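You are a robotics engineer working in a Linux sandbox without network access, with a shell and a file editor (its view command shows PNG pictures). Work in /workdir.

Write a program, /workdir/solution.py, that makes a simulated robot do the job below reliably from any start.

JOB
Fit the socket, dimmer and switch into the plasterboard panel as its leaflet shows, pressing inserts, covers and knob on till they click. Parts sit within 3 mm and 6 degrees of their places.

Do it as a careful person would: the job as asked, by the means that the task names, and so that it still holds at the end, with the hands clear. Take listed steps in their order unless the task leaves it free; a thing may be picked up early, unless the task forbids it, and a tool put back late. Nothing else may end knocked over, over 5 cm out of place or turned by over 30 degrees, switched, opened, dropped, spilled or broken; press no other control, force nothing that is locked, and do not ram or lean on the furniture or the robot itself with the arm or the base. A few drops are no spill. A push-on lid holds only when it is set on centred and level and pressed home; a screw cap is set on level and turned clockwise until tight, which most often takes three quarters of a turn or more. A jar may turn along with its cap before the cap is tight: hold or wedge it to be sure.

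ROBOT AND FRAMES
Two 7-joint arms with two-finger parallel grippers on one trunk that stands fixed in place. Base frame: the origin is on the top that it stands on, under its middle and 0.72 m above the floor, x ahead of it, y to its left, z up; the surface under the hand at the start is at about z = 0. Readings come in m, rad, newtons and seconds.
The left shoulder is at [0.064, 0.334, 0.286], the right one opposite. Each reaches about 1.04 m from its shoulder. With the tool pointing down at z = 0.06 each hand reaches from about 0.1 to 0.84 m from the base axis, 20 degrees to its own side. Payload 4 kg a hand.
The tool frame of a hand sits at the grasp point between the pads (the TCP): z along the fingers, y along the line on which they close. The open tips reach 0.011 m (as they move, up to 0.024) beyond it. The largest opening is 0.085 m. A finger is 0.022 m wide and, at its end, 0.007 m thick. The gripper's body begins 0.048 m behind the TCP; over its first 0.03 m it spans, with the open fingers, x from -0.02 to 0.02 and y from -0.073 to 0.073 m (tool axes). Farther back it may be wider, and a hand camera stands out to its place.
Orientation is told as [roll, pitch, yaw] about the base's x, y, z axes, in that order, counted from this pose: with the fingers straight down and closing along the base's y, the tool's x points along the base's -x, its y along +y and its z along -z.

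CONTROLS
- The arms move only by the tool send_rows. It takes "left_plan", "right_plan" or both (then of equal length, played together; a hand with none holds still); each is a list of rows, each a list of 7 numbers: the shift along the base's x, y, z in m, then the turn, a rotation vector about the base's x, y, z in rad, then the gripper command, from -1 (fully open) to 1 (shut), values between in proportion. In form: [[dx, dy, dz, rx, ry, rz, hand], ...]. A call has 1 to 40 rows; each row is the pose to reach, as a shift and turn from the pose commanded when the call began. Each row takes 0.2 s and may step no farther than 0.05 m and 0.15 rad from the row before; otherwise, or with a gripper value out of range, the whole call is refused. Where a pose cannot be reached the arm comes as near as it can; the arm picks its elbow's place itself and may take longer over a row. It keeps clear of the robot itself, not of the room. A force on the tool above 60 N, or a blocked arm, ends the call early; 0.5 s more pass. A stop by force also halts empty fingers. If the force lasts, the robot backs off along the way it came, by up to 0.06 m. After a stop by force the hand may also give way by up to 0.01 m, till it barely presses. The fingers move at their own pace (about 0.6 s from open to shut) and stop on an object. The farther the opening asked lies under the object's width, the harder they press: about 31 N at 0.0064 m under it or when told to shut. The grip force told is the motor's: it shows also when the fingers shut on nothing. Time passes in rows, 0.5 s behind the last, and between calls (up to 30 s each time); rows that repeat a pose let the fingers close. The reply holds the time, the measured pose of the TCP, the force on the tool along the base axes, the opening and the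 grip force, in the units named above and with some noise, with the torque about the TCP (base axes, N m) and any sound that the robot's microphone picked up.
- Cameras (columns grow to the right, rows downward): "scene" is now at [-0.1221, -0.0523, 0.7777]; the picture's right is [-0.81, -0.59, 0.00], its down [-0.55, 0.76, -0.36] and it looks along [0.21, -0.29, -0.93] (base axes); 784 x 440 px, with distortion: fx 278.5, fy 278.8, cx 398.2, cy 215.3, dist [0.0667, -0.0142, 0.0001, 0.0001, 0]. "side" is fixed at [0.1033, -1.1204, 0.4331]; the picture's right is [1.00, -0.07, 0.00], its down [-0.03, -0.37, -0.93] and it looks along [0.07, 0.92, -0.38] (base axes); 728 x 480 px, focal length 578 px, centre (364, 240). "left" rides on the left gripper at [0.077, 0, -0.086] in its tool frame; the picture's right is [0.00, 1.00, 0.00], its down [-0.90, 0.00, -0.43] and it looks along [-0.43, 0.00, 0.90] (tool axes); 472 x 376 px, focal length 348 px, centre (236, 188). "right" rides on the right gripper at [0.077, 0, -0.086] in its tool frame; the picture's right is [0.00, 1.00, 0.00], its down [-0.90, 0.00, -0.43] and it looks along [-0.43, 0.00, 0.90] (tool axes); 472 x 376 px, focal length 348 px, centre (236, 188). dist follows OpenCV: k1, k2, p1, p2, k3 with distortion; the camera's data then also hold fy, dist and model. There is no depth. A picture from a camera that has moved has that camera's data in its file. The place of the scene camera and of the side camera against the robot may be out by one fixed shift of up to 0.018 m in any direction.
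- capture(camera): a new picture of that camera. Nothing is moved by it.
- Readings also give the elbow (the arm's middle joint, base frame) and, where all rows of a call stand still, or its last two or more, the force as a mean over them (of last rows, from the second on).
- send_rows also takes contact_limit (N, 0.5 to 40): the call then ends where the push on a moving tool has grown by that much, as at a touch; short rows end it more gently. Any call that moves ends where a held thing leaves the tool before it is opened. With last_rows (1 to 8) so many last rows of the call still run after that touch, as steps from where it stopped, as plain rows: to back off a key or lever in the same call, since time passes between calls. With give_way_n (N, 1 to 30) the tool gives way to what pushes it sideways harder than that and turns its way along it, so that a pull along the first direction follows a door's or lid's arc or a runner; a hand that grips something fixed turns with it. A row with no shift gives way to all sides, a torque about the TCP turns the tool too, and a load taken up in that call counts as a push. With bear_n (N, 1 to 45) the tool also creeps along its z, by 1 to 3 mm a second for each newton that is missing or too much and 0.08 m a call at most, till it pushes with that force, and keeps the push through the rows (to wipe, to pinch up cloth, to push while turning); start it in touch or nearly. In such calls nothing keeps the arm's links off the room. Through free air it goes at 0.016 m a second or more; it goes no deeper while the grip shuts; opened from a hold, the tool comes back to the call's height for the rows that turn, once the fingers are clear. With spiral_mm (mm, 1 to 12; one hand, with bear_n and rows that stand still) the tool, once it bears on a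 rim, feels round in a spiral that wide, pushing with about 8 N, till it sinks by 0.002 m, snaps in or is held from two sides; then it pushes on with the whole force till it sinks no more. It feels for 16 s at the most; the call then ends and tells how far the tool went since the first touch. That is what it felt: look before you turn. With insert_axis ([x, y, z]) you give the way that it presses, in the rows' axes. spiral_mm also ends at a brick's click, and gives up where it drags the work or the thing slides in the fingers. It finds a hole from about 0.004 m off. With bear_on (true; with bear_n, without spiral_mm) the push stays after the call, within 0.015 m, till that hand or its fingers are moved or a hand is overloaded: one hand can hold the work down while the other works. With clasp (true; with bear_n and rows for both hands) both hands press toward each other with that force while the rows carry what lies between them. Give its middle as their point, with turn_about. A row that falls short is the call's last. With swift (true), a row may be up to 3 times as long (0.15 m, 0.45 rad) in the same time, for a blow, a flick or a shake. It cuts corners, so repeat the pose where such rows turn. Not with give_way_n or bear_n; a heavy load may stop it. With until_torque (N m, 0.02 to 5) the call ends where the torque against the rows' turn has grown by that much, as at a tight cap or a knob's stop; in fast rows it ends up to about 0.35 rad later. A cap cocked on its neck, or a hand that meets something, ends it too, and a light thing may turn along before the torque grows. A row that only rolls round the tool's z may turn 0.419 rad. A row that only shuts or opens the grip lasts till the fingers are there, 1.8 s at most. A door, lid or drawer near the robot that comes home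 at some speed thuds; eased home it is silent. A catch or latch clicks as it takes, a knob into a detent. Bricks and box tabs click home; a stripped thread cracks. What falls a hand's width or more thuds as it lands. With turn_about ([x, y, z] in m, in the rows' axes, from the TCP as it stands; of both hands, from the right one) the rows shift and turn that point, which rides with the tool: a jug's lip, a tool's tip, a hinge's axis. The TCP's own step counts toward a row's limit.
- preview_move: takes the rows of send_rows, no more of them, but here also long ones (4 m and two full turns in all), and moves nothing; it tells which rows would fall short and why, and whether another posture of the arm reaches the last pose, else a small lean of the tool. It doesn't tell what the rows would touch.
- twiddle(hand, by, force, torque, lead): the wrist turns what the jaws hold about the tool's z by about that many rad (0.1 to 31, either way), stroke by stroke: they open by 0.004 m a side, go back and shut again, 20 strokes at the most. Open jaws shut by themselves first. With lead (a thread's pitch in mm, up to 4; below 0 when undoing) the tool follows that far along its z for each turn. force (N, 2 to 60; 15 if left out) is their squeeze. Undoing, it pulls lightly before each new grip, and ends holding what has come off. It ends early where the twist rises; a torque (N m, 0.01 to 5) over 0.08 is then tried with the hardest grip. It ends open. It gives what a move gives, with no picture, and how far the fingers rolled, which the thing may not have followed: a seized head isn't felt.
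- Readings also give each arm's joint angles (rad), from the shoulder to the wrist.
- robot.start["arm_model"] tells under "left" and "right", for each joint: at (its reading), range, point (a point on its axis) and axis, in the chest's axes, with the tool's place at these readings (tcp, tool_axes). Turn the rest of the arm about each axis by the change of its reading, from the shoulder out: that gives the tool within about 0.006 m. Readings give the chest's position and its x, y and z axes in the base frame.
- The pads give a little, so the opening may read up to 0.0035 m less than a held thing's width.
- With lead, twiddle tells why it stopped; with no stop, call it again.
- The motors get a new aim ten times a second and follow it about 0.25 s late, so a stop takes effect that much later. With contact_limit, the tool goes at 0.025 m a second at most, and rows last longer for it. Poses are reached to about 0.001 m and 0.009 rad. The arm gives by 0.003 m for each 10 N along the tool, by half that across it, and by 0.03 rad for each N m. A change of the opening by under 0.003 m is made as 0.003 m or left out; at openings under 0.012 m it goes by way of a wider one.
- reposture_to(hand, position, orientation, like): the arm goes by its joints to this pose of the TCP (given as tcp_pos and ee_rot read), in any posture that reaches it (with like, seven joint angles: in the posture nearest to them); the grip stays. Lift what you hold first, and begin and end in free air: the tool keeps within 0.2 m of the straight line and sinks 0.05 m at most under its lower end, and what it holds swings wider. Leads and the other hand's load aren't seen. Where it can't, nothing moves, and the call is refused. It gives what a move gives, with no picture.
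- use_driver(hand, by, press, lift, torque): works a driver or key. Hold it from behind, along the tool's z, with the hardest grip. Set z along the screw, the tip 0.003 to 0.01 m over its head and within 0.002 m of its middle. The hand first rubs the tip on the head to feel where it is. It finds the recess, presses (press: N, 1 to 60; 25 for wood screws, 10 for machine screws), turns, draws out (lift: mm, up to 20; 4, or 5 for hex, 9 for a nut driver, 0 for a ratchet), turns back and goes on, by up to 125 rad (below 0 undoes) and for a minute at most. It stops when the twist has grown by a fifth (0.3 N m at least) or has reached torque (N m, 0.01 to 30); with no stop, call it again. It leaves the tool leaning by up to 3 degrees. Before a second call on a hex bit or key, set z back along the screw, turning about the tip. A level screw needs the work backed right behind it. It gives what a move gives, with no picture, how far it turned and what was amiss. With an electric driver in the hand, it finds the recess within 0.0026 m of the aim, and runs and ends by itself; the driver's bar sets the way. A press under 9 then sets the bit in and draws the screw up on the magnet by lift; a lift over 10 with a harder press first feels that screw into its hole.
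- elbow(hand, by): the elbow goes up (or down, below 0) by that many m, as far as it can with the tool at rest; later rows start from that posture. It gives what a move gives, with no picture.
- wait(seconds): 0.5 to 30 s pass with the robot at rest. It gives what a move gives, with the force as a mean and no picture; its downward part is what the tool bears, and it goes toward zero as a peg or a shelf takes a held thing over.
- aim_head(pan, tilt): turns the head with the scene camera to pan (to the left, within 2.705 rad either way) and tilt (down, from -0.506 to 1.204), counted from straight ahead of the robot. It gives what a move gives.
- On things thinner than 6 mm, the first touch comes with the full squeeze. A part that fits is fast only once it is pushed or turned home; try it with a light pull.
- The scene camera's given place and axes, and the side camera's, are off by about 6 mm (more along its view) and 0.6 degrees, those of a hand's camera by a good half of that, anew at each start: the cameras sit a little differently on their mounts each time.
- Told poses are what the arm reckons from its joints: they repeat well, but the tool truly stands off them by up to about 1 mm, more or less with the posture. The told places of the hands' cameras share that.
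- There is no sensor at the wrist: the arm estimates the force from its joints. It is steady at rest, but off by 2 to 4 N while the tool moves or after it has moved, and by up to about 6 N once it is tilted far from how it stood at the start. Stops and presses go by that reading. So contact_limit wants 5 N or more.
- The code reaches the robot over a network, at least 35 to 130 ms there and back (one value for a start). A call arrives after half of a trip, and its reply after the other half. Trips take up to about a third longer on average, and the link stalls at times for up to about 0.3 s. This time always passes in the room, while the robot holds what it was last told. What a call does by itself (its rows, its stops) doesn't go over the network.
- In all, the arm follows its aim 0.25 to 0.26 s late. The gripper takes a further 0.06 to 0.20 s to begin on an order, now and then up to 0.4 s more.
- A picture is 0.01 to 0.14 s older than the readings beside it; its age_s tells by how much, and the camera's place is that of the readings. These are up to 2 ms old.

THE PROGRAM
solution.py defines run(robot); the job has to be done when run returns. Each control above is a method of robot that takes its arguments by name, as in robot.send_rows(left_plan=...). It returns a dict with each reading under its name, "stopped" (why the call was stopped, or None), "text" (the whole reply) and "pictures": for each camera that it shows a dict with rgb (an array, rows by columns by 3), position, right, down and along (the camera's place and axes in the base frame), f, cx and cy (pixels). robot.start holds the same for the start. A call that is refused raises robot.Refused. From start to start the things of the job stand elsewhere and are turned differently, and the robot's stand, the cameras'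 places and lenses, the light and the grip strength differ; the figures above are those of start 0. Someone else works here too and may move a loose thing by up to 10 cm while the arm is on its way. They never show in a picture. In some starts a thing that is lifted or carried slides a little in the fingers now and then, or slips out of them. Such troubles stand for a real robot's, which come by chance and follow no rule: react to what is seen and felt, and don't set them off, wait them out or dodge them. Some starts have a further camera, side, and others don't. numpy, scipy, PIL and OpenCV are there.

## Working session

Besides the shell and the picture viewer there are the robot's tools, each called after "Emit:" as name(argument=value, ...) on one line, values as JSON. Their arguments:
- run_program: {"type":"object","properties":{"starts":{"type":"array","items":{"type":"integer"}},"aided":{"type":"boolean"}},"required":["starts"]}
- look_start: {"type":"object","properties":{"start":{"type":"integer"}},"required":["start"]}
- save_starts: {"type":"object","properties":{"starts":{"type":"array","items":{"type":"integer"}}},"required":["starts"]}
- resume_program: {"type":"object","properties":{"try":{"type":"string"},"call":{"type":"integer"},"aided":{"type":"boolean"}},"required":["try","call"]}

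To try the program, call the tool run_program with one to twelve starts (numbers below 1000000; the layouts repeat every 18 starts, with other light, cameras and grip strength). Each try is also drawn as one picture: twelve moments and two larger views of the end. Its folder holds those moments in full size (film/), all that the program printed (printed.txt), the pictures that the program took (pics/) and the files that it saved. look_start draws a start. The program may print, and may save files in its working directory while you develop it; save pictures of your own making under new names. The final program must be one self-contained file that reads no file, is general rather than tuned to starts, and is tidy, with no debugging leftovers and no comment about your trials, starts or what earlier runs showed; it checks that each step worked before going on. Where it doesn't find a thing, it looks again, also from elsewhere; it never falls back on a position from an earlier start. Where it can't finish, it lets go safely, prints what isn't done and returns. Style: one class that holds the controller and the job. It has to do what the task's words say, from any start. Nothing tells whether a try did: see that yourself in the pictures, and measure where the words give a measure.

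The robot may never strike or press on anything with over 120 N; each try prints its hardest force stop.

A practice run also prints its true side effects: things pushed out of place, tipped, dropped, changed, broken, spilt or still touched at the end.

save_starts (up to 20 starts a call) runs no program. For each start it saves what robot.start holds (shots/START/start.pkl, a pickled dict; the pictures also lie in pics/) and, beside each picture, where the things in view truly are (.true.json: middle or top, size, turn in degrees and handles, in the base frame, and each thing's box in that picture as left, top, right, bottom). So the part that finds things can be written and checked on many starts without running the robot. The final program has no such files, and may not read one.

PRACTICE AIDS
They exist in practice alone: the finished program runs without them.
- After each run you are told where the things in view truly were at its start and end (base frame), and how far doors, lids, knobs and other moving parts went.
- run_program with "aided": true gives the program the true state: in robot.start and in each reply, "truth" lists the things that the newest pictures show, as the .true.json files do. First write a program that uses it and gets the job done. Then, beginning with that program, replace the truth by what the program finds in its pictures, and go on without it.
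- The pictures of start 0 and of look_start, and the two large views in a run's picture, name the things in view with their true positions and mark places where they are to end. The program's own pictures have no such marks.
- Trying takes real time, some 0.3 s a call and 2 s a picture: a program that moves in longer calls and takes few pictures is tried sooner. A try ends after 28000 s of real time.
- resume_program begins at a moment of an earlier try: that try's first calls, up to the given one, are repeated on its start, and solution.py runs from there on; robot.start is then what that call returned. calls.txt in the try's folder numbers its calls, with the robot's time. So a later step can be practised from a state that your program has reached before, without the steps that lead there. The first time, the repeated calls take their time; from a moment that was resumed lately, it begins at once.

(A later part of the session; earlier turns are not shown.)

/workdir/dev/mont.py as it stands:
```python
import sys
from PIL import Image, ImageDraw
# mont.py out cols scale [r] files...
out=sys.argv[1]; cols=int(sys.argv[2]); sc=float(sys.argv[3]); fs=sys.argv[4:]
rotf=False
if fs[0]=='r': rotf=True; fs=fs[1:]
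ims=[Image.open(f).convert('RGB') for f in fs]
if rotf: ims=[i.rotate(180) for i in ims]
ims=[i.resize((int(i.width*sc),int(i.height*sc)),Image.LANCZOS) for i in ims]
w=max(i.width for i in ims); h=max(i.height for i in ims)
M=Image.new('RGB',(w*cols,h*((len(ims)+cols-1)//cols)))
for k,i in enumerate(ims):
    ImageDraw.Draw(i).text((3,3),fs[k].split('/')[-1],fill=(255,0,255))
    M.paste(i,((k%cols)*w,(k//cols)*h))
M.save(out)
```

```bash
cd /workdir; R=$(ls -d runs/* | tail -1); cat $R/printed.txt | cut -c1-700
```

```text
move left [0.4  0.25 0.4 ] -> [0.4009 0.2493 0.3998] [0.002, 0.004, -0.002] F [-1.1, 0.4, -1.2] open 0.0852 None [] q [0.384, 0.084, 0.173, 1.473, -0.014, 1.588, 2.932] t 3.0
move right [ 0.25 -0.66  0.25] -> [ 0.2505 -0.6597  0.2496] [0.002, 0.002, 0.998] F [-2.3, 1.0, -1.2] open 0.0852 None [] q [-0.77, 0.236, 0.347, 1.794, -0.086, 1.127, -0.998] t 5.2
move right [ 0.25 -0.66  0.25] -> [ 0.2494 -0.6602  0.2504] [-0.005, -0.001, 2.002] F [-1.7, -0.4, -1.3] open 0.0852 None [] q [-0.894, 0.232, 0.202, 1.789, -0.056, 1.129, -0.024] t 7.5
PREVIEW [0.088, -0.439, 0.055] {'stopped': None, 'text': 'right hand would fall short: row 1 (row 1: joint 4 at its end (1 is at the shoulder); short by 0.107 m and 0.035 rad; no clear posture reaches the last pose from here; it does with the tool turned by [0.227, 0.471, 0.0] rad about the base axes)', 'right hand would fall short': 'row 1 (row 1: joint 4 at its end (1 is at the shoulder); short by 0.107 m and 0.035 rad; no clear posture reaches the last pose from here; it does with the tool turned by [0.227, 0.471, 0.0] rad about the base axes)', 'pictures': {}}
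PREVIEW [0.128, -0.524, 0.055] {'stopped': None, 'text': 'right hand would fall short: row 1 (row 1: joint 4 at its end (1 is at the shoulder); short by 0.013 m and 0.017 rad; no clear posture reaches the last pose from here; it does with the tool turned by [-0.087, 0.244, 0.0] rad about the base axes)', 'right hand would fall short': 'row 1 (row 1: joint 4 at its end (1 is at the shoulder); short by 0.013 m and 0.017 rad; no clear posture reaches the last pose from here; it does with the tool turned by [-0.087, 0.244, 0.0] rad about the base axes)', 'pictures': {}}
PREVIEW [0.15, -0.443, 0.055] {'stopped': None, 'text': 'right hand would fall short: row 1 (row 1: joint 4 at its end (1 is at the shoulder); short by 0.076 m and 0.035 rad; no clear posture reaches the last pose from here; it does with the tool turned by [0.244, 0.087, 0.0] rad about the base axes)', 'right hand would fall short': 'row 1 (row 1: joint 4 at its end (1 is at the shoulder); short by 0.076 m and 0.035 rad; no clear posture reaches the last pose from here; it does with the tool turned by [0.244, 0.087, 0.0] rad about the base axes)', 'pictures': {}}
PREVIEW [0.9, -0.9, 0.055] {'stopped': None, 'text': 'right hand would fall short: row 1 (row 1: joint 4 at its end (1 is at the shoulder); short by 0.324 m and 0.035 rad; no clear posture reaches the last pose from here)', 'right hand would fall short': 'row 1 (row 1: joint 4 at its end (1 is at the shoulder); short by 0.324 m and 0.035 rad; no clear posture reaches the last pose from here)', 'pictures': {}}
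PREVIEW [0.25, -0.66, 0.25] {'stopped': None, 'text': 'every row is in reach', 'every row is in reach': '', 'pictures': {}}
move right [ 0.25 -0.66  0.1 ] -> [ 0.2502 -0.6598  0.0995] [0.001, -0.002, 1.573] F [-1.4, 0.3, -1.4] open 0.0852 None [] q [-0.876, 0.476, 0.234, 2.028, -0.173, 0.656, -0.346] t 9.5
move right [ 0.25 -0.66  0.1 ] -> [ 0.2504 -0.6606  0.1007] [0.007, 0.0, 3.136] F [-2.5, 0.9, -1.0] open 0.0852 None [] q [-1.189, 0.48, -0.188, 2.023, 0.15, 0.646, 0.897] t 12.9
move right [ 0.23  -0.68   0.035] -> [ 0.2299 -0.6792  0.0349] [0.0, 0.0, 3.135] F [-2.1, 0.4, -0.6] open 0.0852 None [] q [-1.225, 0.639, -0.147, 2.044, 0.192, 0.471, 0.93] t 14.1
move right [ 0.23  -0.68   0.035] -> [ 0.2294 -0.6805  0.0347] [0.002, 0.0, 3.135] F [-2.1, -0.1, -0.8] open 0.0852 None [] q [-1.227, 0.641, -0.145, 2.044, 0.194, 0.469, 0.93] t 14.9
move right [ 0.23 -0.68  0.  ] -> [ 0.2301 -0.6804  0.0107] [0.0, 0.0, 3.135] F [-1.8, 0.8, 0.3] open 0.0852 stopped in row 8 (right hand): the force on the tool changed by as much as was asked; the commanded pose now lies on the row's line, as far along as the tool got [] q [-1.211, 0.698, -0.126, 2.051, 0.206, 0.405, 0.918] t 17.4
time: 17.4
left_tcp_pos: [0.401, 0.2494, 0.3998]
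left_ee_rot: [0.002, 0.004, -0.002]
left_ft_force: [-0.7, 0.4, -1.1]
left_moment: [-0.03, -0.25, 0.11]
left_opening: 0.0852
left_finger_force: 0.1
left_joint angles: [0.384, 0.084, 0.173, 1.473, -0.014, 1.588, 2.932]
left_elbow: [0.096, 0.3211, 0.7049]
right_tcp_pos: [0.2301, -0.6804, 0.0107]
right_ee_rot: [0.0, 0.0, 3.135]
right_ft_force: [-1.8, 0.8, 0.3]
right_moment: [-0.18, -0.36, 0.09]
right_opening: 0.0852
right_finger_force: 0.5
right_joint angles: [-1.211, 0.698, -0.126, 2.051, 0.206, 0.405, 0.918]
right_elbow: [0.15, -0.584, 0.6089]
right joints allow a turn about the tool's z of: [5.236, -3.142]
chest position: [0.0001, -0.0, 0.2857]
chest axes: [[1.0, 0.0, 0.0], [0.0, 1.0, 0.0], [0.0, 0.0, 1.0]]
head pan, tilt: [-0.944, 1.201]
stopped in row 8 (right hand): the force on the tool changed by as much as was asked; the commanded pose now lies on the row's line, as far along as the tool got ['stopped', 'text', 'time', 'left_tcp_pos', 'left_ee_rot', 'left_ft_force', 'left_moment', 'left_opening', 'left_finger_force', 'left_joint angles', 'left_elbow', 'right_tcp_pos', 'right_ee_rot', 'right_ft_force', 'right_moment', 'right_opening', 'right_finger_force', 'right_joint angles', 'right_elbow', "right joints allow a turn about the tool's z of", 'chest position', 'chest axes', 'head pan, tilt', 'stopped in row 8 (right hand)', 'pictures']
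  rest [0.2301, -0.6804, 0.0107] [-1.8, 0.8, 0.0] 0.0852
move right [ 0.23  -0.68   0.035] -> [ 0.2305 -0.6798  0.0344] [0.002, 0.0, 3.135] F [-2.6, -0.6, -0.5] open 0.0751 None [] q [-1.223, 0.641, -0.145, 2.044, 0.194, 0.469, 0.927] t 19.8
move right [ 0.23  -0.68   0.035] -> [ 0.2297 -0.6802  0.0354] [0.002, 0.0, 3.135] F [-2.0, 0.0, -1.0] open 0.0751 None [] q [-1.227, 0.639, -0.147, 2.042, 0.194, 0.473, 0.93] t 20.7
move right [ 0.23 -0.68  0.  ] -> [ 0.23   -0.6795  0.0144] [0.0, 0.0, 3.135] F [-3.5, 0.0, 0.8] open 0.0751 stopped in row 7 (right hand): the force on the tool changed by as much as was asked; the commanded pose now lies on the row's line, as far along as the tool got [] q [-1.213, 0.688, -0.129, 2.051, 0.204, 0.414, 0.918] t 23.0
  rest [0.2301, -0.6796, 0.0144] [-3.5, 0.1, 0.5] 0.0751
move right [ 0.23  -0.68   0.035] -> [ 0.23   -0.6802  0.0351] [0.0, 0.0, 3.135] F [-3.2, 0.6, -1.6] open 0.0653 None [] q [-1.227, 0.641, -0.147, 2.042, 0.194, 0.473, 0.93] t 25.5
move right [ 0.23  -0.68   0.035] -> [ 0.2299 -0.6801  0.0349] [0.0, 0.0, 3.135] F [-3.2, 0.5, -1.7] open 0.0653 None [] q [-1.227, 0.641, -0.147, 2.042, 0.194, 0.473, 0.93] t 26.3
move right [ 0.23 -0.68  0.  ] -> [ 0.2299 -0.6793  0.0176] [0.0, 0.0, 3.135] F [-3.1, 1.0, 0.0] open 0.0656 stopped in row 7 (right hand): the force on the tool changed by as much as was asked; the commanded pose now lies on the row's line, as far along as the tool got [] q [-1.215, 0.681, -0.131, 2.051, 0.204, 0.422, 0.92] t 28.4
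  rest [0.2301, -0.6796, 0.0176] [-3.1, 1.0, -0.1] 0.0656
move right [ 0.23  -0.68   0.035] -> [ 0.2298 -0.6802  0.035 ] [0.0, 0.0, 3.135] F [-2.2, -0.3, -1.6] open 0.0556 None [] q [-1.229, 0.641, -0.147, 2.042, 0.194, 0.473, 0.93] t 30.8
move right [ 0.23  -0.68   0.035] -> [ 0.2298 -0.6801  0.0348] [0.0, 0.0, 3.135] F [-2.1, -0.3, -1.6] open 0.0556 None [] q [-1.229, 0.641, -0.147, 2.042, 0.194, 0.473, 0.93] t 31.7
move right [ 0.23 -0.68  0.  ] -> [ 0.2301 -0.6807  0.0198] [0.0, 0.0, 3.136] F [-2.9, -0.6, 0.6] open 0.0556 stopped in row 6 (right hand): the force on the tool changed by as much as was asked; the commanded pose now lies on the row's line, as far along as the tool got [] q [-1.218, 0.677, -0.134, 2.046, 0.202, 0.431, 0.923] t 33.6
  rest [0.23, -0.6807, 0.0198] [-3.2, -0.6, 0.5] 0.0556
move right [ 0.23  -0.68   0.035] -> [ 0.2305 -0.6792  0.0348] [0.0, 0.0, 3.135] F [-1.8, -0.4, -1.6] open 0.0456 None [] q [-1.225, 0.641, -0.147, 2.044, 0.194, 0.471, 0.927] t 36.1
move right [ 0.23  -0.68   0.035] -> [ 0.2293 -0.6798  0.0346] [0.0, 0.0, 3.135] F [-1.9, 0.2, -1.5] open 0.0456 None [] q [-1.229, 0.641, -0.148, 2.044, 0.195, 0.471, 0.93] t 36.9
move right [ 0.23 -0.68  0.  ] -> [ 0.2299 -0.6807  0.0216] [0.0, 0.0, 3.135] F [-1.6, -0.1, 0.1] open 0.0456 stopped in row 5 (right hand): the force on the tool changed by as much as was asked; the commanded pose now lies on the row's line, as far along as the tool got [] q [-1.22, 0.672, -0.136, 2.046, 0.202, 0.436, 0.923] t 38.8
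  rest [0.2298, -0.6806, 0.0216] [-1.7, 0.0, -0.2] 0.0456
move right [ 0.23  -0.68   0.035] -> [ 0.2302 -0.6792  0.0342] [0.0, 0.0, 3.135] F [-1.2, 0.3, -1.2] open 0.0355 None [] q [-1.227, 0.641, -0.147, 2.042, 0.195, 0.471, 0.929] t 41.2
move right [ 0.23  -0.68   0.035] -> [ 0.2298 -0.6804  0.0353] [0.0, 0.0, 3.135] F [-1.7, 0.8, -1.0] open 0.0355 None [] q [-1.23, 0.639, -0.148, 2.04, 0.194, 0.476, 0.93] t 42.1
move right [ 0.23 -0.68  0.  ] -> [ 0.2299 -0.6809  0.0229] [0.0, 0.0, 3.135] F [-1.8, 0.1, 0.4] open 0.0355 stopped in row 5 (right hand): the force on the tool changed by as much as was asked; the commanded pose now lies on the row's line, as far along as the tool got [] q [-1.222, 0.67, -0.138, 2.044, 0.201, 0.44, 0.925] t 43.9
  rest [0.2298, -0.6808, 0.0229] [-1.8, 0.1, 0.3] 0.0355
move right [ 0.23  -0.68   0.035] -> [ 0.2304 -0.6792  0.0347] [-0.002, 0.0, 3.135] F [-2.3, -1.5, -1.6] open 0.0196 None [] q [-1.227, 0.641, -0.148, 2.042, 0.194, 0.473, 0.927] t 46.4
move right [ 0.23  -0.68   0.035] -> [ 0.2299 -0.6806  0.0347] [-0.002, 0.0, 3.135] F [-2.3, -1.1, -2.2] open 0.0196 None [] q [-1.229, 0.642, -0.148, 2.039, 0.194, 0.476, 0.93] t 47.2
move right [ 0.23 -0.68  0.  ] -> [ 0.2297 -0.6804  0.0241] [-0.002, 0.0, 3.135] F [-3.4, 0.1, -0.3] open 0.0196 stopped in row 5 (right hand): the force on the tool changed by as much as was asked; the commanded pose now lies on the row's line, as far along as the tool got [] q [-1.222, 0.667, -0.14, 2.044, 0.201, 0.445, 0.925] t 48.9
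  rest [0.2296, -0.6804, 0.0241] [-3.4, 0.0, -0.6] 0.0196
move right [ 0.23  -0.68   0.035] -> [ 0.2302 -0.679   0.0351] [-0.002, 0.0, 3.135] F [-2.3, 0.5, -0.3] open 0.0 None [] q [-1.227, 0.639, -0.148, 2.042, 0.194, 0.473, 0.927] t 51.4
move right [ 0.23  -0.68   0.035] -> [ 0.2301 -0.6805  0.0349] [-0.002, 0.0, 3.135] F [-1.4, 0.8, -1.0] open 0.0 None [] q [-1.229, 0.642, -0.148, 2.039, 0.194, 0.476, 0.93] t 52.2
move right [ 0.23 -0.68  0.  ] -> [ 0.23   -0.6808  0.0237] [-0.002, 0.0, 3.135] F [-1.9, 1.2, -0.2] open 0.0 stopped in row 5 (right hand): the force on the tool changed by as much as was asked; the commanded pose now lies on the row's line, as far along as the tool got [] q [-1.222, 0.668, -0.14, 2.042, 0.201, 0.445, 0.925] t 54.0
  rest [0.23, -0.6809, 0.0238] [-1.9, 1.0, -0.9] 0.0
move right [ 0.25 -0.66  0.25] -> [ 0.2502 -0.6594  0.2498] [0.005, 0.0, 3.14] F [-1.7, -0.3, -1.7] open 0.0852 None [] q [-1.236, 0.241, -0.234, 1.784, 0.065, 1.121, 0.979] t 57.0
move right [ 0.316 -0.275  0.255] -> [ 0.3155 -0.2765  0.2552] [-0.003, 0.0, 3.138] F [-1.6, 0.7, -0.5] open 0.0852 None [] q [-0.724, -0.04, -0.873, 2.063, -0.038, 1.105, -0.134] t 60.4
move right [ 0.2872 -0.275   0.175 ] -> [ 0.2877 -0.2746  0.175 ] [-0.002, -0.002, 3.138] F [-2.2, 0.5, -0.4] open 0.0852 None [] q [-0.637, 0.082, -0.904, 2.304, 0.086, 0.789, -0.328] t 61.8
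move right [ 0.2959 -0.2804  0.205 ] -> [ 0.2962 -0.2798  0.2051] [0.002, 0.004, 2.403] F [-1.6, 0.4, -1.1] open 0.0852 None [] q [-0.621, 0.003, -0.819, 2.227, 0.009, 0.911, -0.941] t 64.5
move right [ 0.29  -0.301  0.255] -> [ 0.2893 -0.3008  0.2549] [0.0, 0.0, 1.564] F [-3.1, 0.7, -2.2] open 0.0852 None [] q [-0.808, -0.157, -0.785, 2.131, -0.122, 1.126, -1.496] t 66.6
move right [ 0.29   -0.2722  0.175 ] -> [ 0.2903 -0.272   0.175 ] [0.004, -0.005, 1.574] F [-1.8, 0.2, -0.9] open 0.0852 None [] q [-0.679, 0.103, -0.965, 2.295, 0.112, 0.792, -1.929] t 68.0
move right [ 0.2845 -0.2807  0.205 ] -> [ 0.284  -0.2808  0.2055] [0.0, 0.004, 0.799] F [-1.9, 0.2, -1.8] open 0.0852 None [] q [-0.695, -0.04, -0.86, 2.25, -0.035, 0.92, -2.485] t 70.2
move right [ 0.29   -0.2902  0.225 ] -> [ 0.2904 -0.2904  0.2245] [-0.001, 0.0, 1.572] F [-1.9, -0.8, -1.4] open 0.0852 None [] q [-0.642, -0.075, -0.74, 2.201, -0.061, 0.995, -1.632] t 72.2
move right [ 0.3091 -0.2925  0.255 ] -> [ 0.3089 -0.2923  0.2552] [-0.003, 0.0, 2.403] F [-2.2, 0.5, -1.1] open 0.0852 None [] q [-0.557, -0.072, -0.644, 2.091, -0.051, 1.105, -0.799] t 74.4
move right [ 0.3016 -0.275   0.215 ] -> [ 0.3013 -0.2754  0.2143] [0.004, 0.0, 3.137] F [-1.9, -1.4, -0.5] open 0.0852 None [] q [-0.457, -0.002, -0.667, 2.192, 0.003, 0.951, -0.218] t 76.5
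move right [ 0.2958 -0.2695  0.205 ] -> [ 0.296  -0.2692  0.2053] [-0.004, -0.004, -2.383] F [-0.8, -0.3, -0.5] open 0.0852 None [] q [-0.426, 0.01, -0.665, 2.218, 0.007, 0.92, 0.515] t 78.5
move right [ 0.2901 -0.249   0.255 ] -> [ 0.2903 -0.2489  0.2549] [0.003, 0.007, -1.574] F [-0.9, -0.2, -0.7] open 0.0852 None [] q [-0.431, -0.099, -0.677, 2.108, -0.077, 1.108, 1.356] t 80.6
move right [ 0.29   -0.2778  0.175 ] -> [ 0.2903 -0.2772  0.1754] [-0.005, 0.002, -1.573] F [-1.5, 0.3, -0.4] open 0.0852 None [] q [-0.424, 0.066, -0.665, 2.3, 0.052, 0.794, 1.292] t 82.0
move right [ 0.2827 -0.2661  0.215 ] -> [ 0.2826 -0.2669  0.215 ] [0.007, -0.005, -0.883] F [-2.3, -0.1, -1.3] open 0.0852 None [] q [-0.424, -0.065, -0.649, 2.236, -0.045, 0.948, 2.059] t 84.0
```

```bash
cd /workdir; P=runs/007_start0/pics; ls $P | grep png | tr '\n' ' '; python3 - <<'E'
from PIL import Image
import glob
fs=sorted(f for f in glob.glob('runs/007_start0/pics/*side.png'))[1:]
M=Image.new('RGB',(1600,1000))
for k,f in enumerate(fs):
    M.paste(Image.open(f).crop((320,100,640,480)).resize((800,950),Image.LANCZOS),(800*k,0))
M.save('pics/a.png')
E
python3 dev/mont.py pics/b.png 5 0.8 r $(ls $P/*right.png | grep -v 000_)
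```

```text
000_left.png 000_right.png 000_scene.png 000_side.png 011_side.png 014_side.png 017_right.png 023_right.png 029_right.png 035_right.png 041_right.png 047_right.png 053_right.png 059_right.png 066_right.png 068_right.png 070_right.png 073_right.png 075_right.png 077_right.png 080_right.png 082_right.png 084_right.png 087_right.png 089_right.png 091_right.png 094_right.png 
```

View /workdir/pics/a.png

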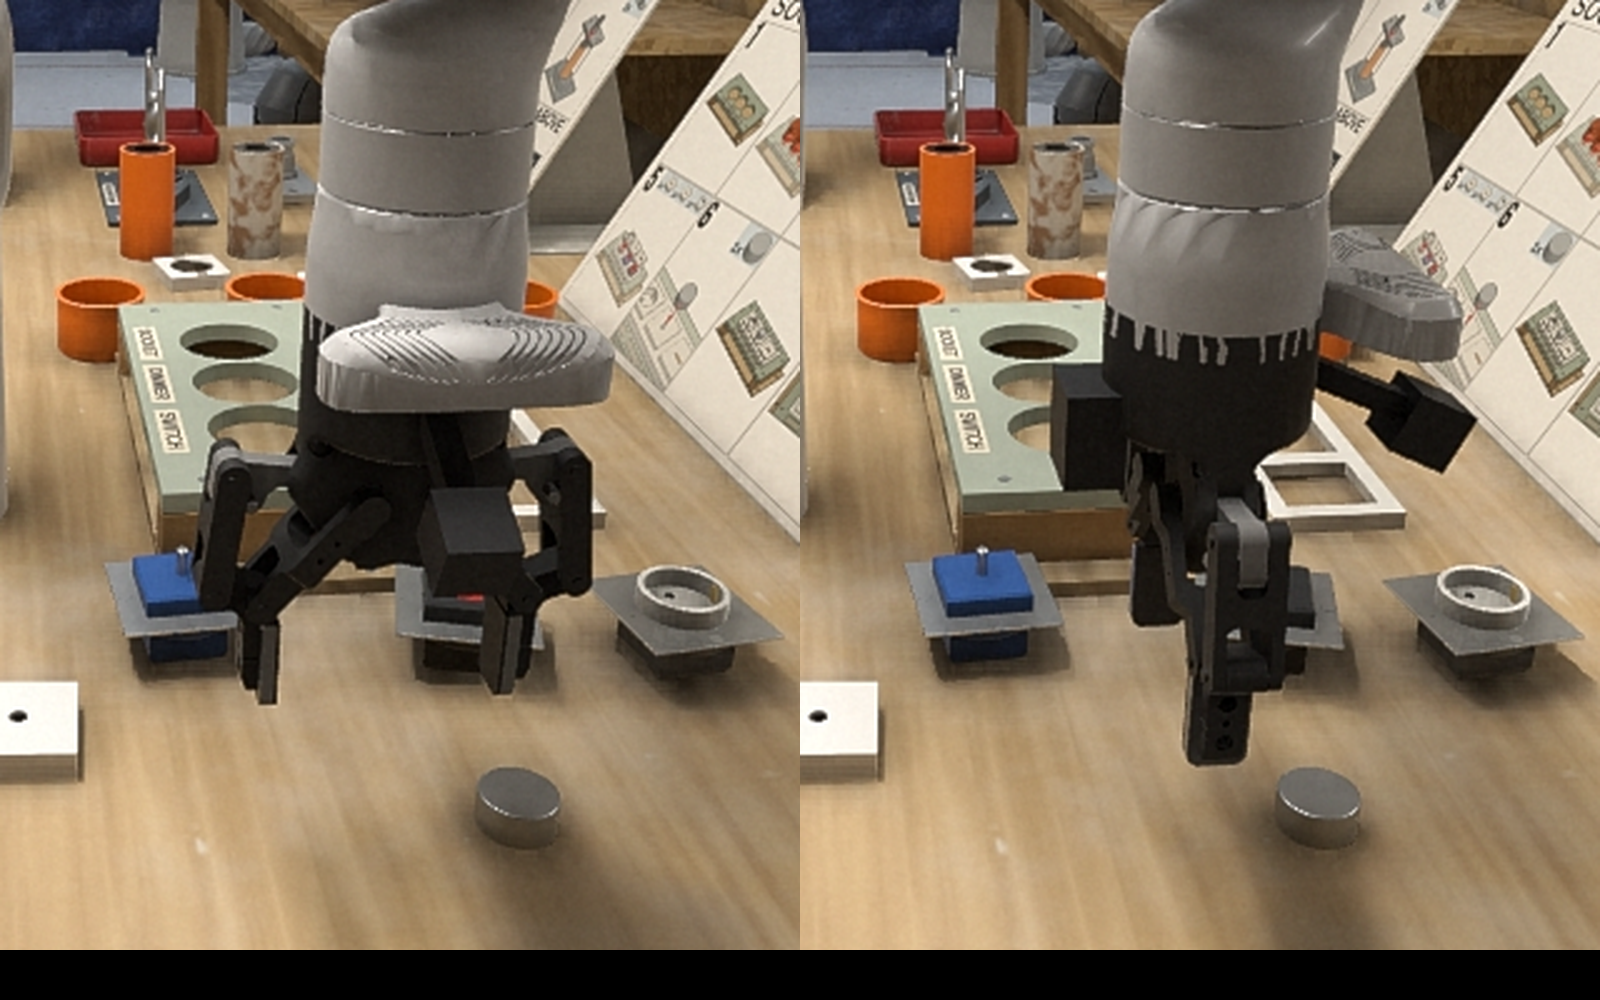

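View /workdir/pics/b.png

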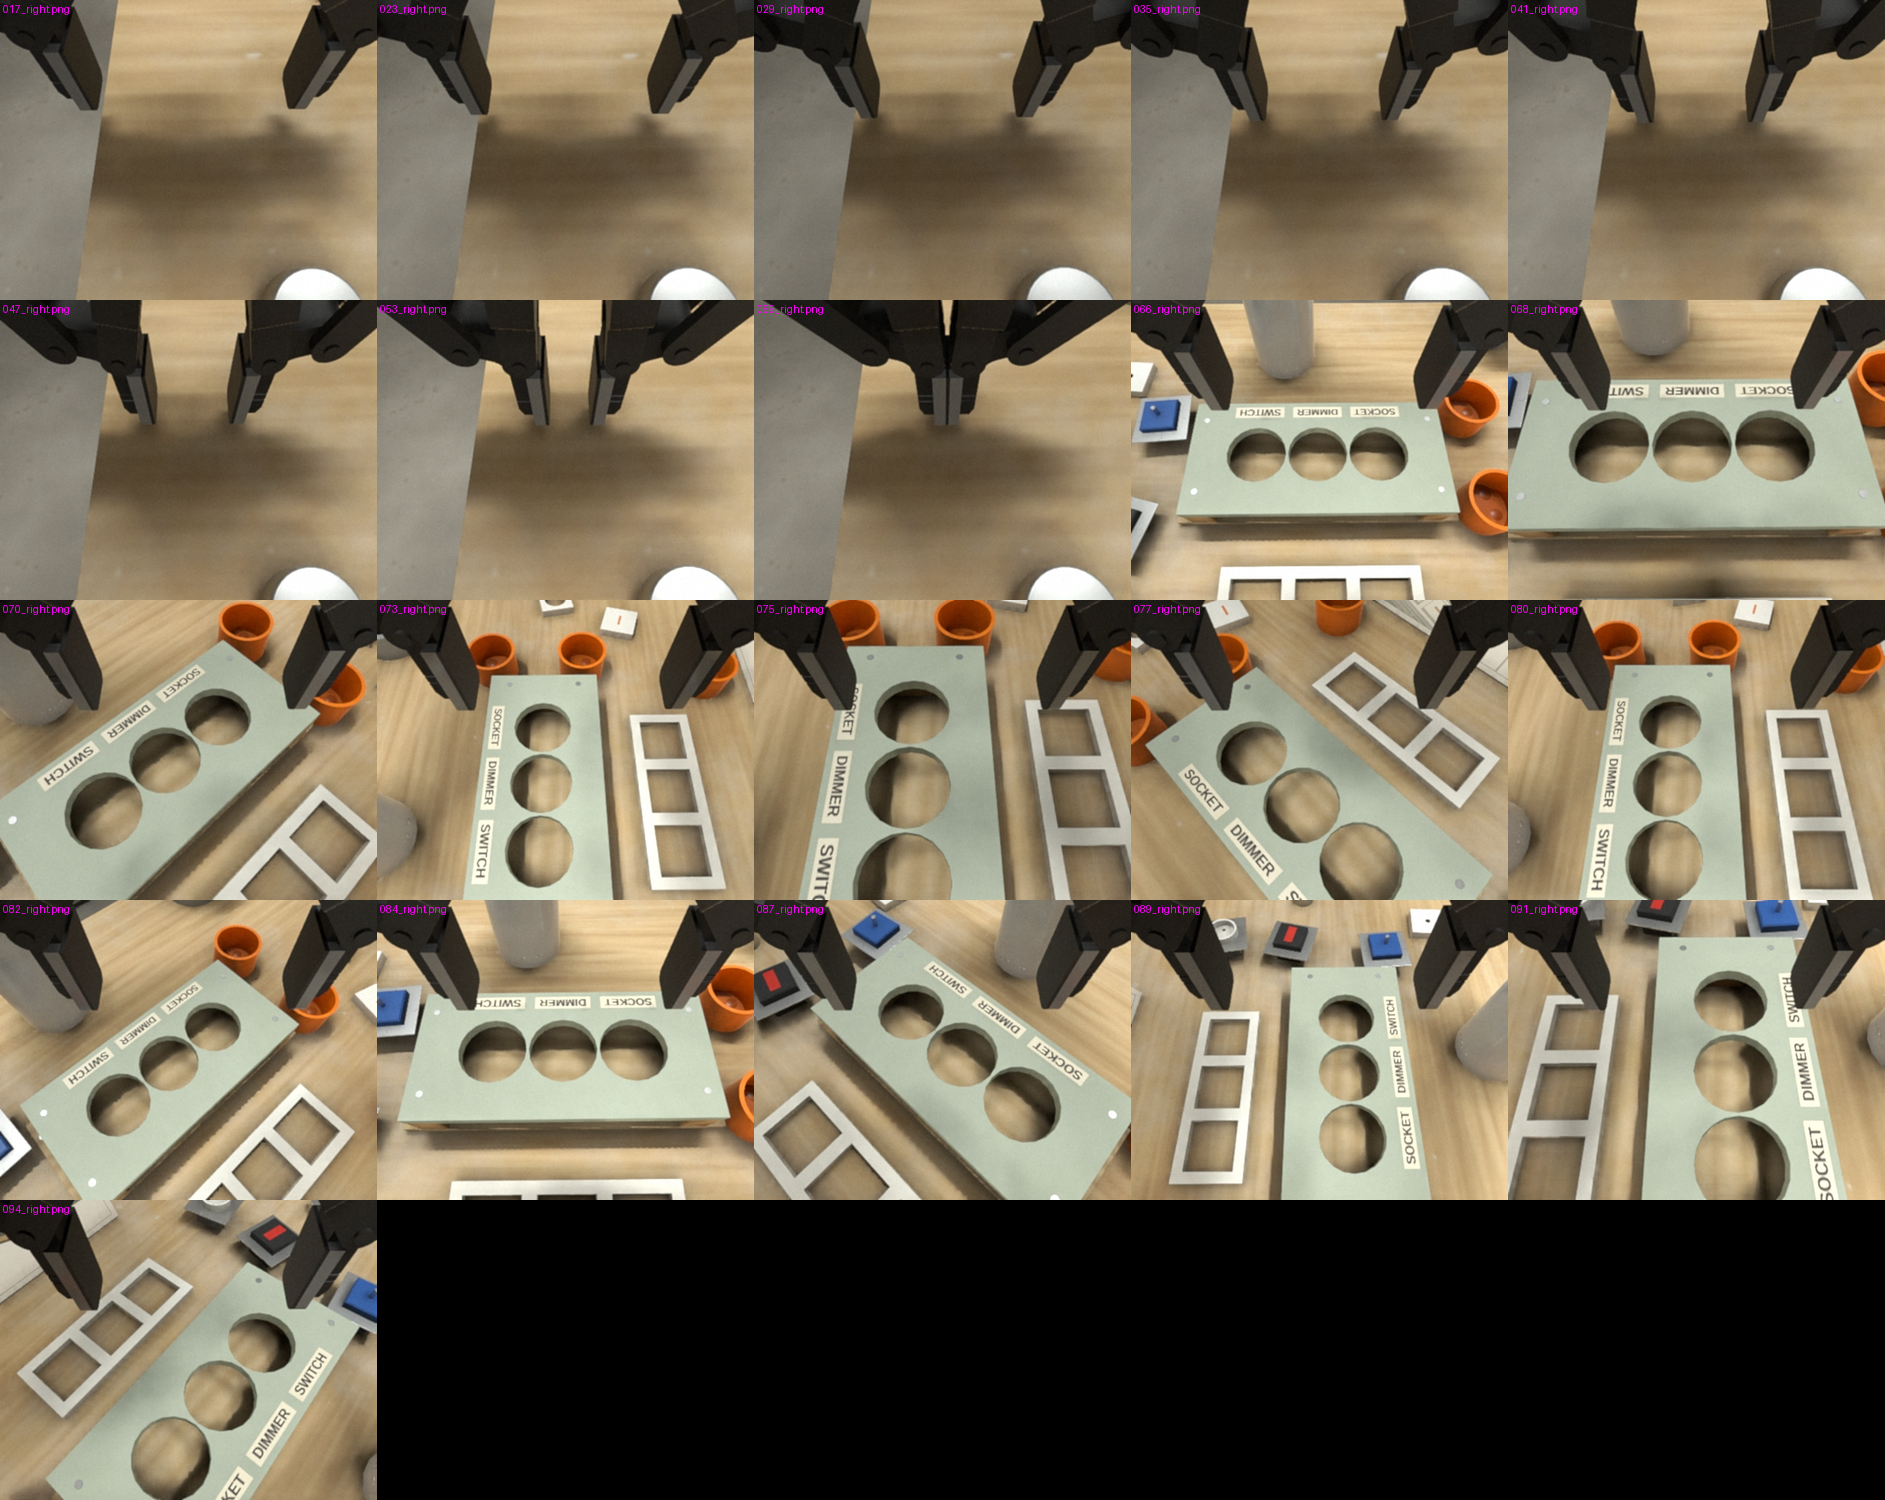

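```bash
cd /workdir; cat > dev/vis.py <<'E'
import numpy as np, cv2, json, pickle
from PIL import Image
from scipy.spatial.transform import Rotation as Rot
R0=np.diag([-1.,1.,-1.])
def rot(rpy): return Rot.from_euler('xyz',rpy).as_matrix()@R0
def load(f):
    d=json.load(open(f.replace('.png','.json'))); d['rgb']=np.array(Image.open(f).convert('RGB')); return d
def proj(p,X,R=None,c=None):
    if R is None: R=np.array([p['right'],p['down'],p['along']]).T; c=np.array(p['position'])
    q=(X-c)@R; x=q[...,0]/q[...,2]; y=q[...,1]/q[...,2]
    if 'dist' in p:
        k1,k2,p1,p2,k3=p['dist']; r=x*x+y*y; g=1+r*(k1+r*(k2+r*k3))
        x,y=x*g+2*p1*x*y+p2*(r+2*x*x),y*g+p1*(r+2*y*y)+2*p2*x*y
    return np.stack([p['f']*x+p['cx']-.5,p.get('fy',p['f'])*y+p['cy']-.5],-1)
def top(p,c,z,half,res,yaw=0,R=None,cc=None):
    u=np.arange(-half[0],half[0],res); v=np.arange(half[1],-half[1],-res)
    U,V=np.meshgrid(u,v)
    X=np.stack([c[0]+U*np.cos(yaw)-V*np.sin(yaw),c[1]+U*np.sin(yaw)+V*np.cos(yaw),U*0+z],-1)
    m=proj(p,X,R,cc).astype(np.float32)
    return cv2.remap(p['rgb'],m[...,0],m[...,1],cv2.INTER_CUBIC)
E
python3 - <<'E'
import sys; sys.path.insert(0,'dev')
from vis import *
L=pickle.load(open('runs/007_start0/log.pkl','rb'))
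for h,r,p in L[7:12]:
    R=rot(r['right_ee_rot']); C=np.array([p['right'],p['down'],p['along']]).T
    print(np.round(R.T@(p['position']-np.array(r['right_tcp_pos'])),4), np.round((R.T@C).T.ravel(),4))
ims=[top(L[i][2],[0.29,-0.275],0.055,(0.18,0.09),0.0004,-np.pi/2) for i in (8,9,11,13,18,19)]
Image.fromarray(np.vstack([np.hstack(ims[i:i+2]) for i in (0,2,4)])).save('pics/a.png')
E
```

```text
[ 0.0765  0.0002 -0.0864] [ 6.000e-04  1.000e+00 -5.000e-04 -9.020e-01  3.000e-04 -4.317e-01
 -4.317e-01  7.000e-04  9.021e-01]
[ 0.0768  0.0005 -0.0863] [ 7.000e-04  1.000e+00 -3.000e-04 -9.019e-01  4.000e-04 -4.320e-01
 -4.320e-01  7.000e-04  9.019e-01]
[ 0.0764  0.0002 -0.0866] [ 1.300e-03  1.000e+00  4.000e-04 -9.025e-01  1.400e-03 -4.309e-01
 -4.309e-01  2.000e-04  9.025e-01]
[ 0.0767  0.0001 -0.0862] [ 1.900e-03  1.000e+00 -7.000e-04 -9.022e-01  1.400e-03 -4.312e-01
 -4.312e-01  1.400e-03  9.023e-01]
[ 0.0768  0.0001 -0.0865] [ 0.0024  1.     -0.0021 -0.9027  0.0013 -0.4303 -0.4303  0.003   0.9027]
```

View /workdir/pics/a.png

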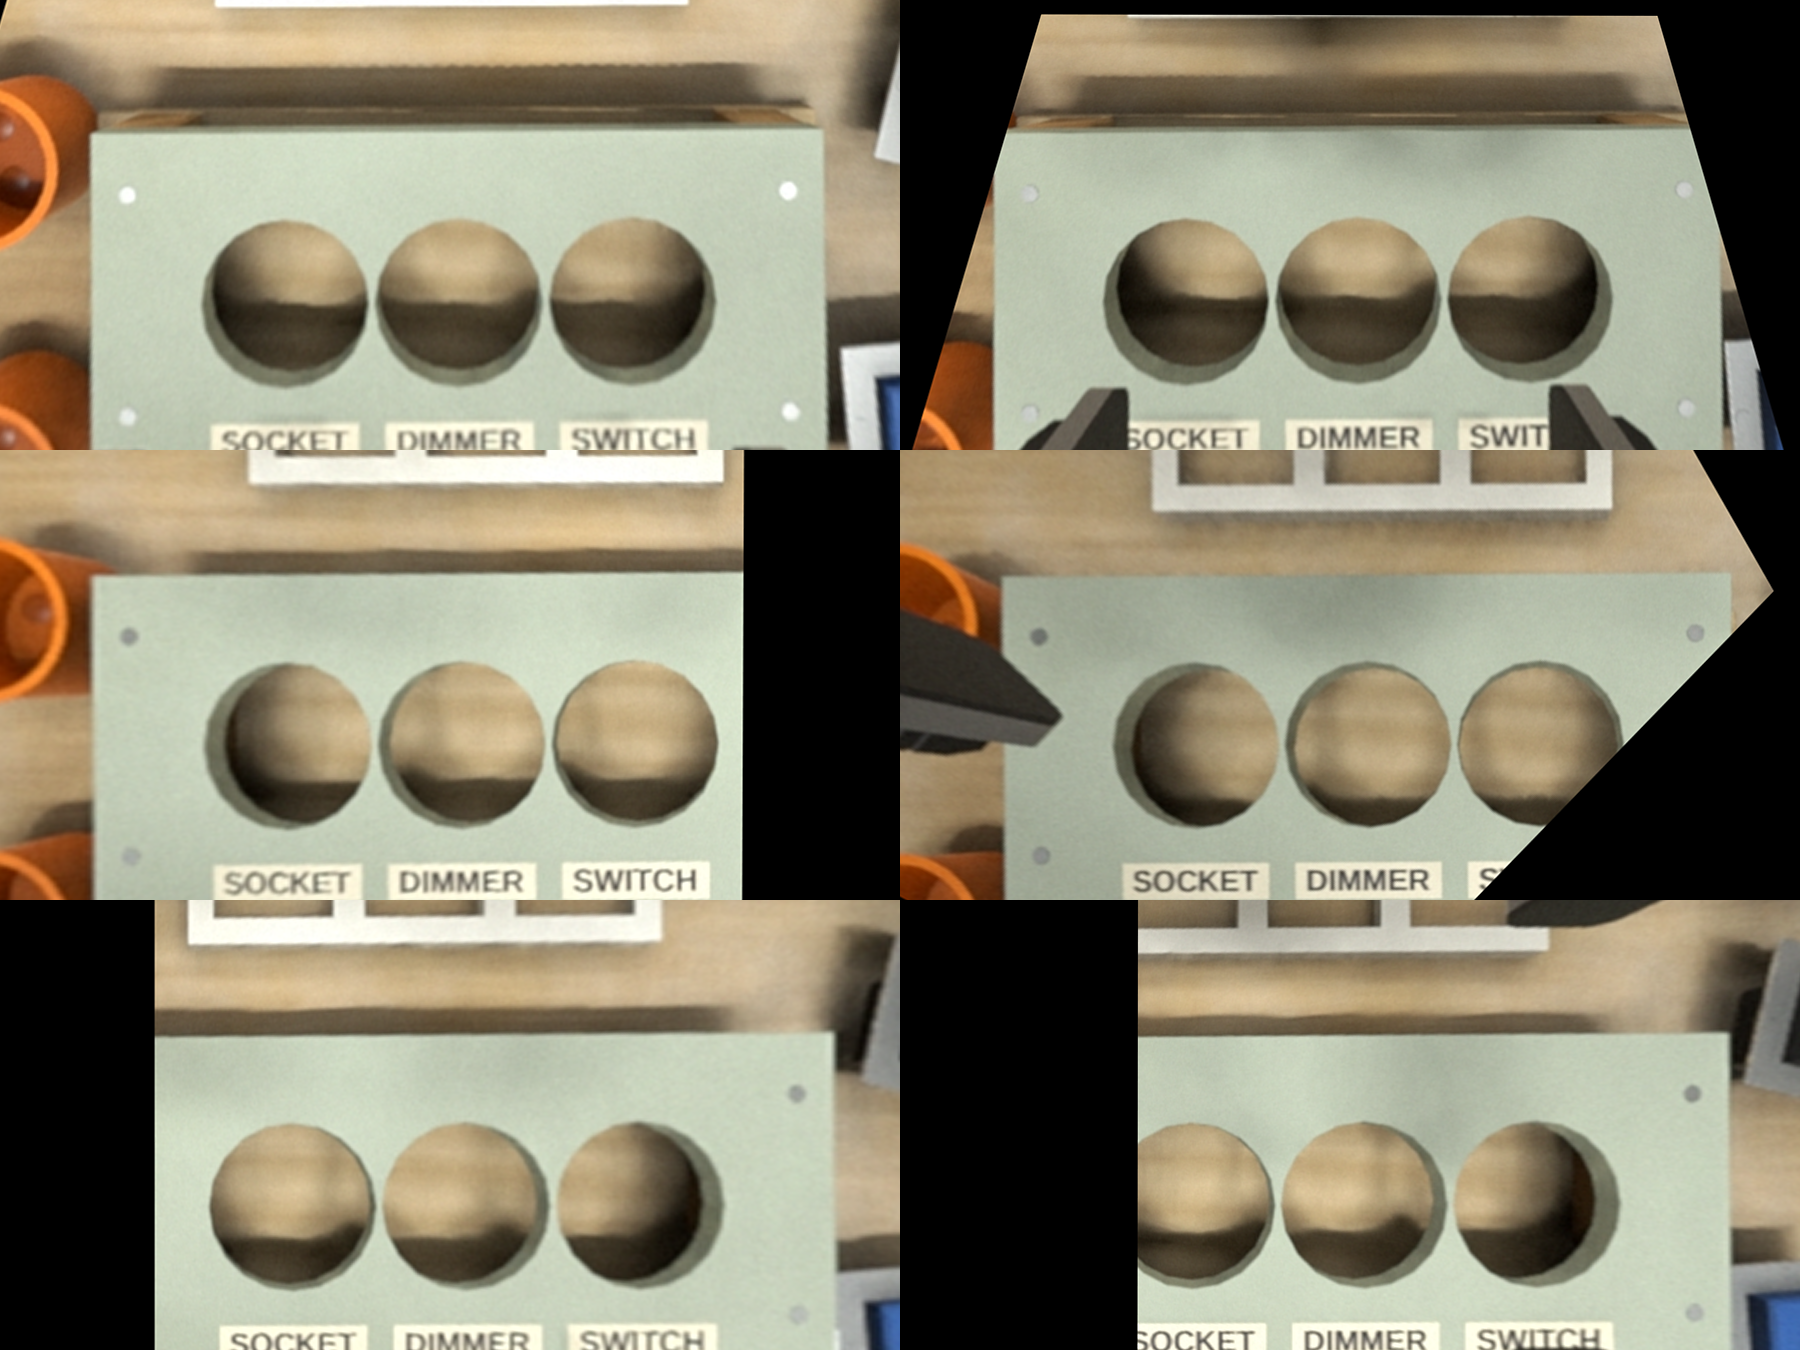

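```bash
cd /workdir; cat >> dev/vis.py <<'E'
from scipy.optimize import least_squares
def poly(pts,z,step=0.004,trim=0.002):
    pts=np.array(pts,float); P=[];T=[]
    for a,b in zip(pts,np.roll(pts,-1,0)):
        L=np.linalg.norm(b-a); n=max(2,int(L/step))
        for t in np.linspace(trim/L,1-trim/L,n):
            P.append([*(a+(b-a)*t),z]); T.append([*((b-a)/L),0])
    return np.array(P),np.array(T)
def rect(cx,cy,w,h,z,n=(20,10)):
    P=[];T=[]
    c=np.array([[-1,-1],[1,-1],[1,1],[-1,1]])*[w/2,h/2]+[cx,cy]
    for k,(a,b) in enumerate(zip(c,np.roll(c,-1,0))):
        m=n[k%2]
        for t in (np.arange(m)+1)/(m+1):
            P.append([*(a+(b-a)*t),z]); T.append([*((b-a)/np.linalg.norm(b-a)),0])
    return np.array(P),np.array(T)
def circ(cx,cy,d,z,n=48):
    a=(np.arange(n)+.5)*2*np.pi/n
    return np.stack([cx+d/2*np.cos(a),cy+d/2*np.sin(a),a*0+z],1),np.stack([-np.sin(a),np.cos(a),a*0],1)
def cat(l): return np.vstack([a for a,b in l]),np.vstack([b for a,b in l])
def feat(p):
    if 'F' not in p:
        I=cv2.GaussianBlur(p['rgb'].astype(np.float32),(0,0),0.7)
        L=I.mean(2)
        p['F']=np.dstack([L,2*(I[...,0]-I[...,2])*150/(L+40),3*(2*I[...,1]-I[...,0]-I[...,2])*150/(L+40)/2]).astype(np.float32)
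    return p['F']
def measure(p,uv,nrm,reach):
    F=feat(p); s=np.arange(-reach-1,reach+1.01,0.25)
    t=np.stack([-nrm[:,1],nrm[:,0]],1)
    prof=0
    for o in (-1.5,0,1.5):
        m=(uv[:,None]+o*t[:,None]+s[None,:,None]*nrm[:,None]).astype(np.float32)
        prof=prof+cv2.remap(F,m[...,0],m[...,1],cv2.INTER_CUBIC,borderMode=cv2.BORDER_REPLICATE)/3
    g=np.linalg.norm(prof[:,6:]-prof[:,:-6],axis=2); ss=s[3:-3]
    pk=(g[:,1:-1]>g[:,:-2])&(g[:,1:-1]>=g[:,2:])
    sc=np.where(pk,np.minimum(g[:,1:-1],40)*np.exp(-.5*(ss[1:-1]/reach)**2),0)
    k=sc.argmax(1)+1; i=np.arange(len(k))
    a,b,c=g[i,k-1],g[i,k],g[i,k+1]
    d=ss[k]+0.25*0.5*(a-c)/np.minimum(a-2*b+c,-1e-6)
    H,W=F.shape[:2]
    ok=(sc.max(1)>6)&(uv[:,0]>3)&(uv[:,0]<W-4)&(uv[:,1]>3)&(uv[:,1]<H-4)
    return d,ok,b
def draw(p,uv,sc=3,col=(255,0,255),im=None):
    if im is None: im=cv2.resize(p['rgb'],None,fx=sc,fy=sc,interpolation=cv2.INTER_CUBIC)
    for u in uv:
        if np.all(np.abs(u)<2000): cv2.circle(im,tuple(np.round(((u+.5)*sc-.5)*16).astype(int)),20,col,-1,cv2.LINE_AA,4)
    return im
E
cat > dev/ba.py <<'E'
import sys; sys.path.insert(0,'dev')
from vis import *
np.set_printoptions(precision=4,suppress=True,linewidth=200)
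L=pickle.load(open('runs/007_start0/log.pkl','rb'))[8:]
def model(s):
    return cat([rect(s[0],s[1],s[2],s[3],0,(50,24))]+[circ(k*0.071,0,s[4],0) for k in (-1,0,1)]+[rect(k*0.071,s[5],s[6],s[7],0.0003,(10,3)) for k in (-1,0,1)])
Ct=np.array([[0,1,0],[-0.9035,0,-0.4286],[-0.4286,0,0.9035]]).T
for mode in ('cam','tool'):
    x=np.array([0.2575,-0.279,0.05,-np.pi/2+0.008,0,0,0,0,0,0, 0,0,0.3,0.14,0.068,-0.057,0.06,0.016, 0,0])
    def cam(x,r,p):
        if mode=='cam': R=np.array([p['right'],p['down'],p['along']]).T; c=np.array(p['position'])
        else:
            Rt=rot(r['right_ee_rot']); R=Rt@Ct; c=r['right_tcp_pos']+Rt@[0.0767,0,-0.0864]
        return R@Rot.from_rotvec(x[7:10]).as_matrix(),c+R@x[4:7]
    def pts(x):
        P,T=model(x[10:]); Rz=Rot.from_euler('xyz',[x[18],x[19],x[3]]).as_matrix()
        return P@Rz.T+x[:3],T@Rz.T
    for reach in (8,8,6,5,4,3,2,2,2):
        obs=[]
        P,T=pts(x)
        for h,r,p in L:
            R,c=cam(x,r,p); uv=proj(p,P,R,c); t=proj(p,P+1e-4*T,R,c)-uv; t/=np.linalg.norm(t,axis=1)[:,None]
            n=np.stack([t[:,1],-t[:,0]],1)
            d,ok,g=measure(p,uv,n,reach)
            obs.append((ok,uv+d[:,None]*n,n))
        def res(x,sp=False):
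            P,T=pts(x)
            o=[((proj(p,P,*cam(x,r,p))-m)*n).sum(1)[ok] for (h,r,p),(ok,m,n) in zip(L,obs)]
            return o if sp else np.concatenate(o)
        x=least_squares(res,x,loss='cauchy',f_scale=reach/6,x_scale=0.001).x
    print(mode,x,[round(float(np.median(np.abs(e))),2) for e in res(x,True)])
    for i,((h,r,p),(ok,m,n)) in enumerate(zip(L,obs)):
        def r1(y):
            z=x.copy(); z[:4]+=y
            return ((proj(p,pts(z)[0],*cam(x,r,p))-m)*n).sum(1)[ok]
        s=least_squares(r1,np.zeros(4),loss='cauchy',f_scale=.3,x_scale=0.001)
        print(i,s.x*1000,np.median(np.abs(s.fun)).round(2))
    if mode=='cam':
        Image.fromarray(np.hstack([draw(L[i][2],proj(L[i][2],pts(x)[0],*cam(x,*L[i][1:])),2) for i in (1,4)])).save('pics/a.png')
E
python3 dev/ba.py
```

```text
cam [ 0.2594 -0.2804  0.036  -1.5691  0.0022 -0.0062  0.0098  0.0064  0.      0.0045 -0.0003  0.0001  0.3008  0.1402  0.0677 -0.0608  0.0603  0.0183 -0.0052  0.0004] [0.22, 0.21, 0.22, 0.2, 0.18, 0.33, 0.17, 0.15, 0.19, 0.21, 0.16, 0.17, 0.21]
0 [-0.119  -0.2419 -0.0032  0.3266] 0.17
1 [-0.204   0.0197 -0.1668  0.0925] 0.2
2 [ 0.0265 -0.2434  0.1805 -0.7899] 0.15
3 [-0.1709  0.11    0.0064  0.896 ] 0.16
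4 [0.0168 0.1269 0.0907 0.0479] 0.15
5 [ 0.1532 -0.4461 -0.2543  0.8529] 0.16
6 [ 0.1174  0.0316 -0.024  -0.8686] 0.12
7 [ 0.1175  0.1358  0.2619 -0.0483] 0.15
8 [ 0.0345  0.0549 -0.1935  0.9087] 0.15
9 [ 0.2641 -0.0844  0.2543  0.6415] 0.17
10 [0.0041 0.1617 0.2325 0.1781] 0.13
11 [0.0741 0.1819 0.0501 0.0101] 0.13
12 [-0.1401 -0.0456 -0.1782 -0.436 ] 0.17
tool [ 0.2597 -0.2803  0.0573 -1.5669  0.0016  0.0028 -0.0094  0.0041  0.0023  0.0014 -0.0001  0.      0.3008  0.1404  0.0677 -0.0608  0.0602  0.0183 -0.0038  0.0011] [0.16, 0.21, 0.2, 0.38, 0.25, 0.32, 0.2, 0.18, 0.24, 0.37, 0.17, 0.2, 0.3]
0 [-0.0615  0.0713 -0.0836  0.7656] 0.15
1 [-0.0867  0.0183 -0.2734 -0.1647] 0.21
2 [ 0.1583 -0.0741  0.3123 -1.7327] 0.17
3 [ 0.3942  0.1847 -0.2092  0.1618] 0.16
4 [ 0.1974 -0.0817  0.1909 -0.9166] 0.17
5 [-0.1834  0.2928 -0.1264  0.2133] 0.18
6 [-0.1561 -0.03    0.053  -0.1592] 0.14
7 [ 0.0074 -0.0995  0.124   0.6663] 0.16
8 [-0.0979 -0.3077 -0.1352 -0.1217] 0.15
9 [-0.2602  0.3697  0.0339  1.2784] 0.17
10 [ 0.0025  0.0783 -0.0711 -1.1788] 0.13
11 [ 0.0662 -0.0532 -0.1547  0.3963] 0.13
12 [-0.0502 -0.3802  0.2945  1.6657] 0.17
```

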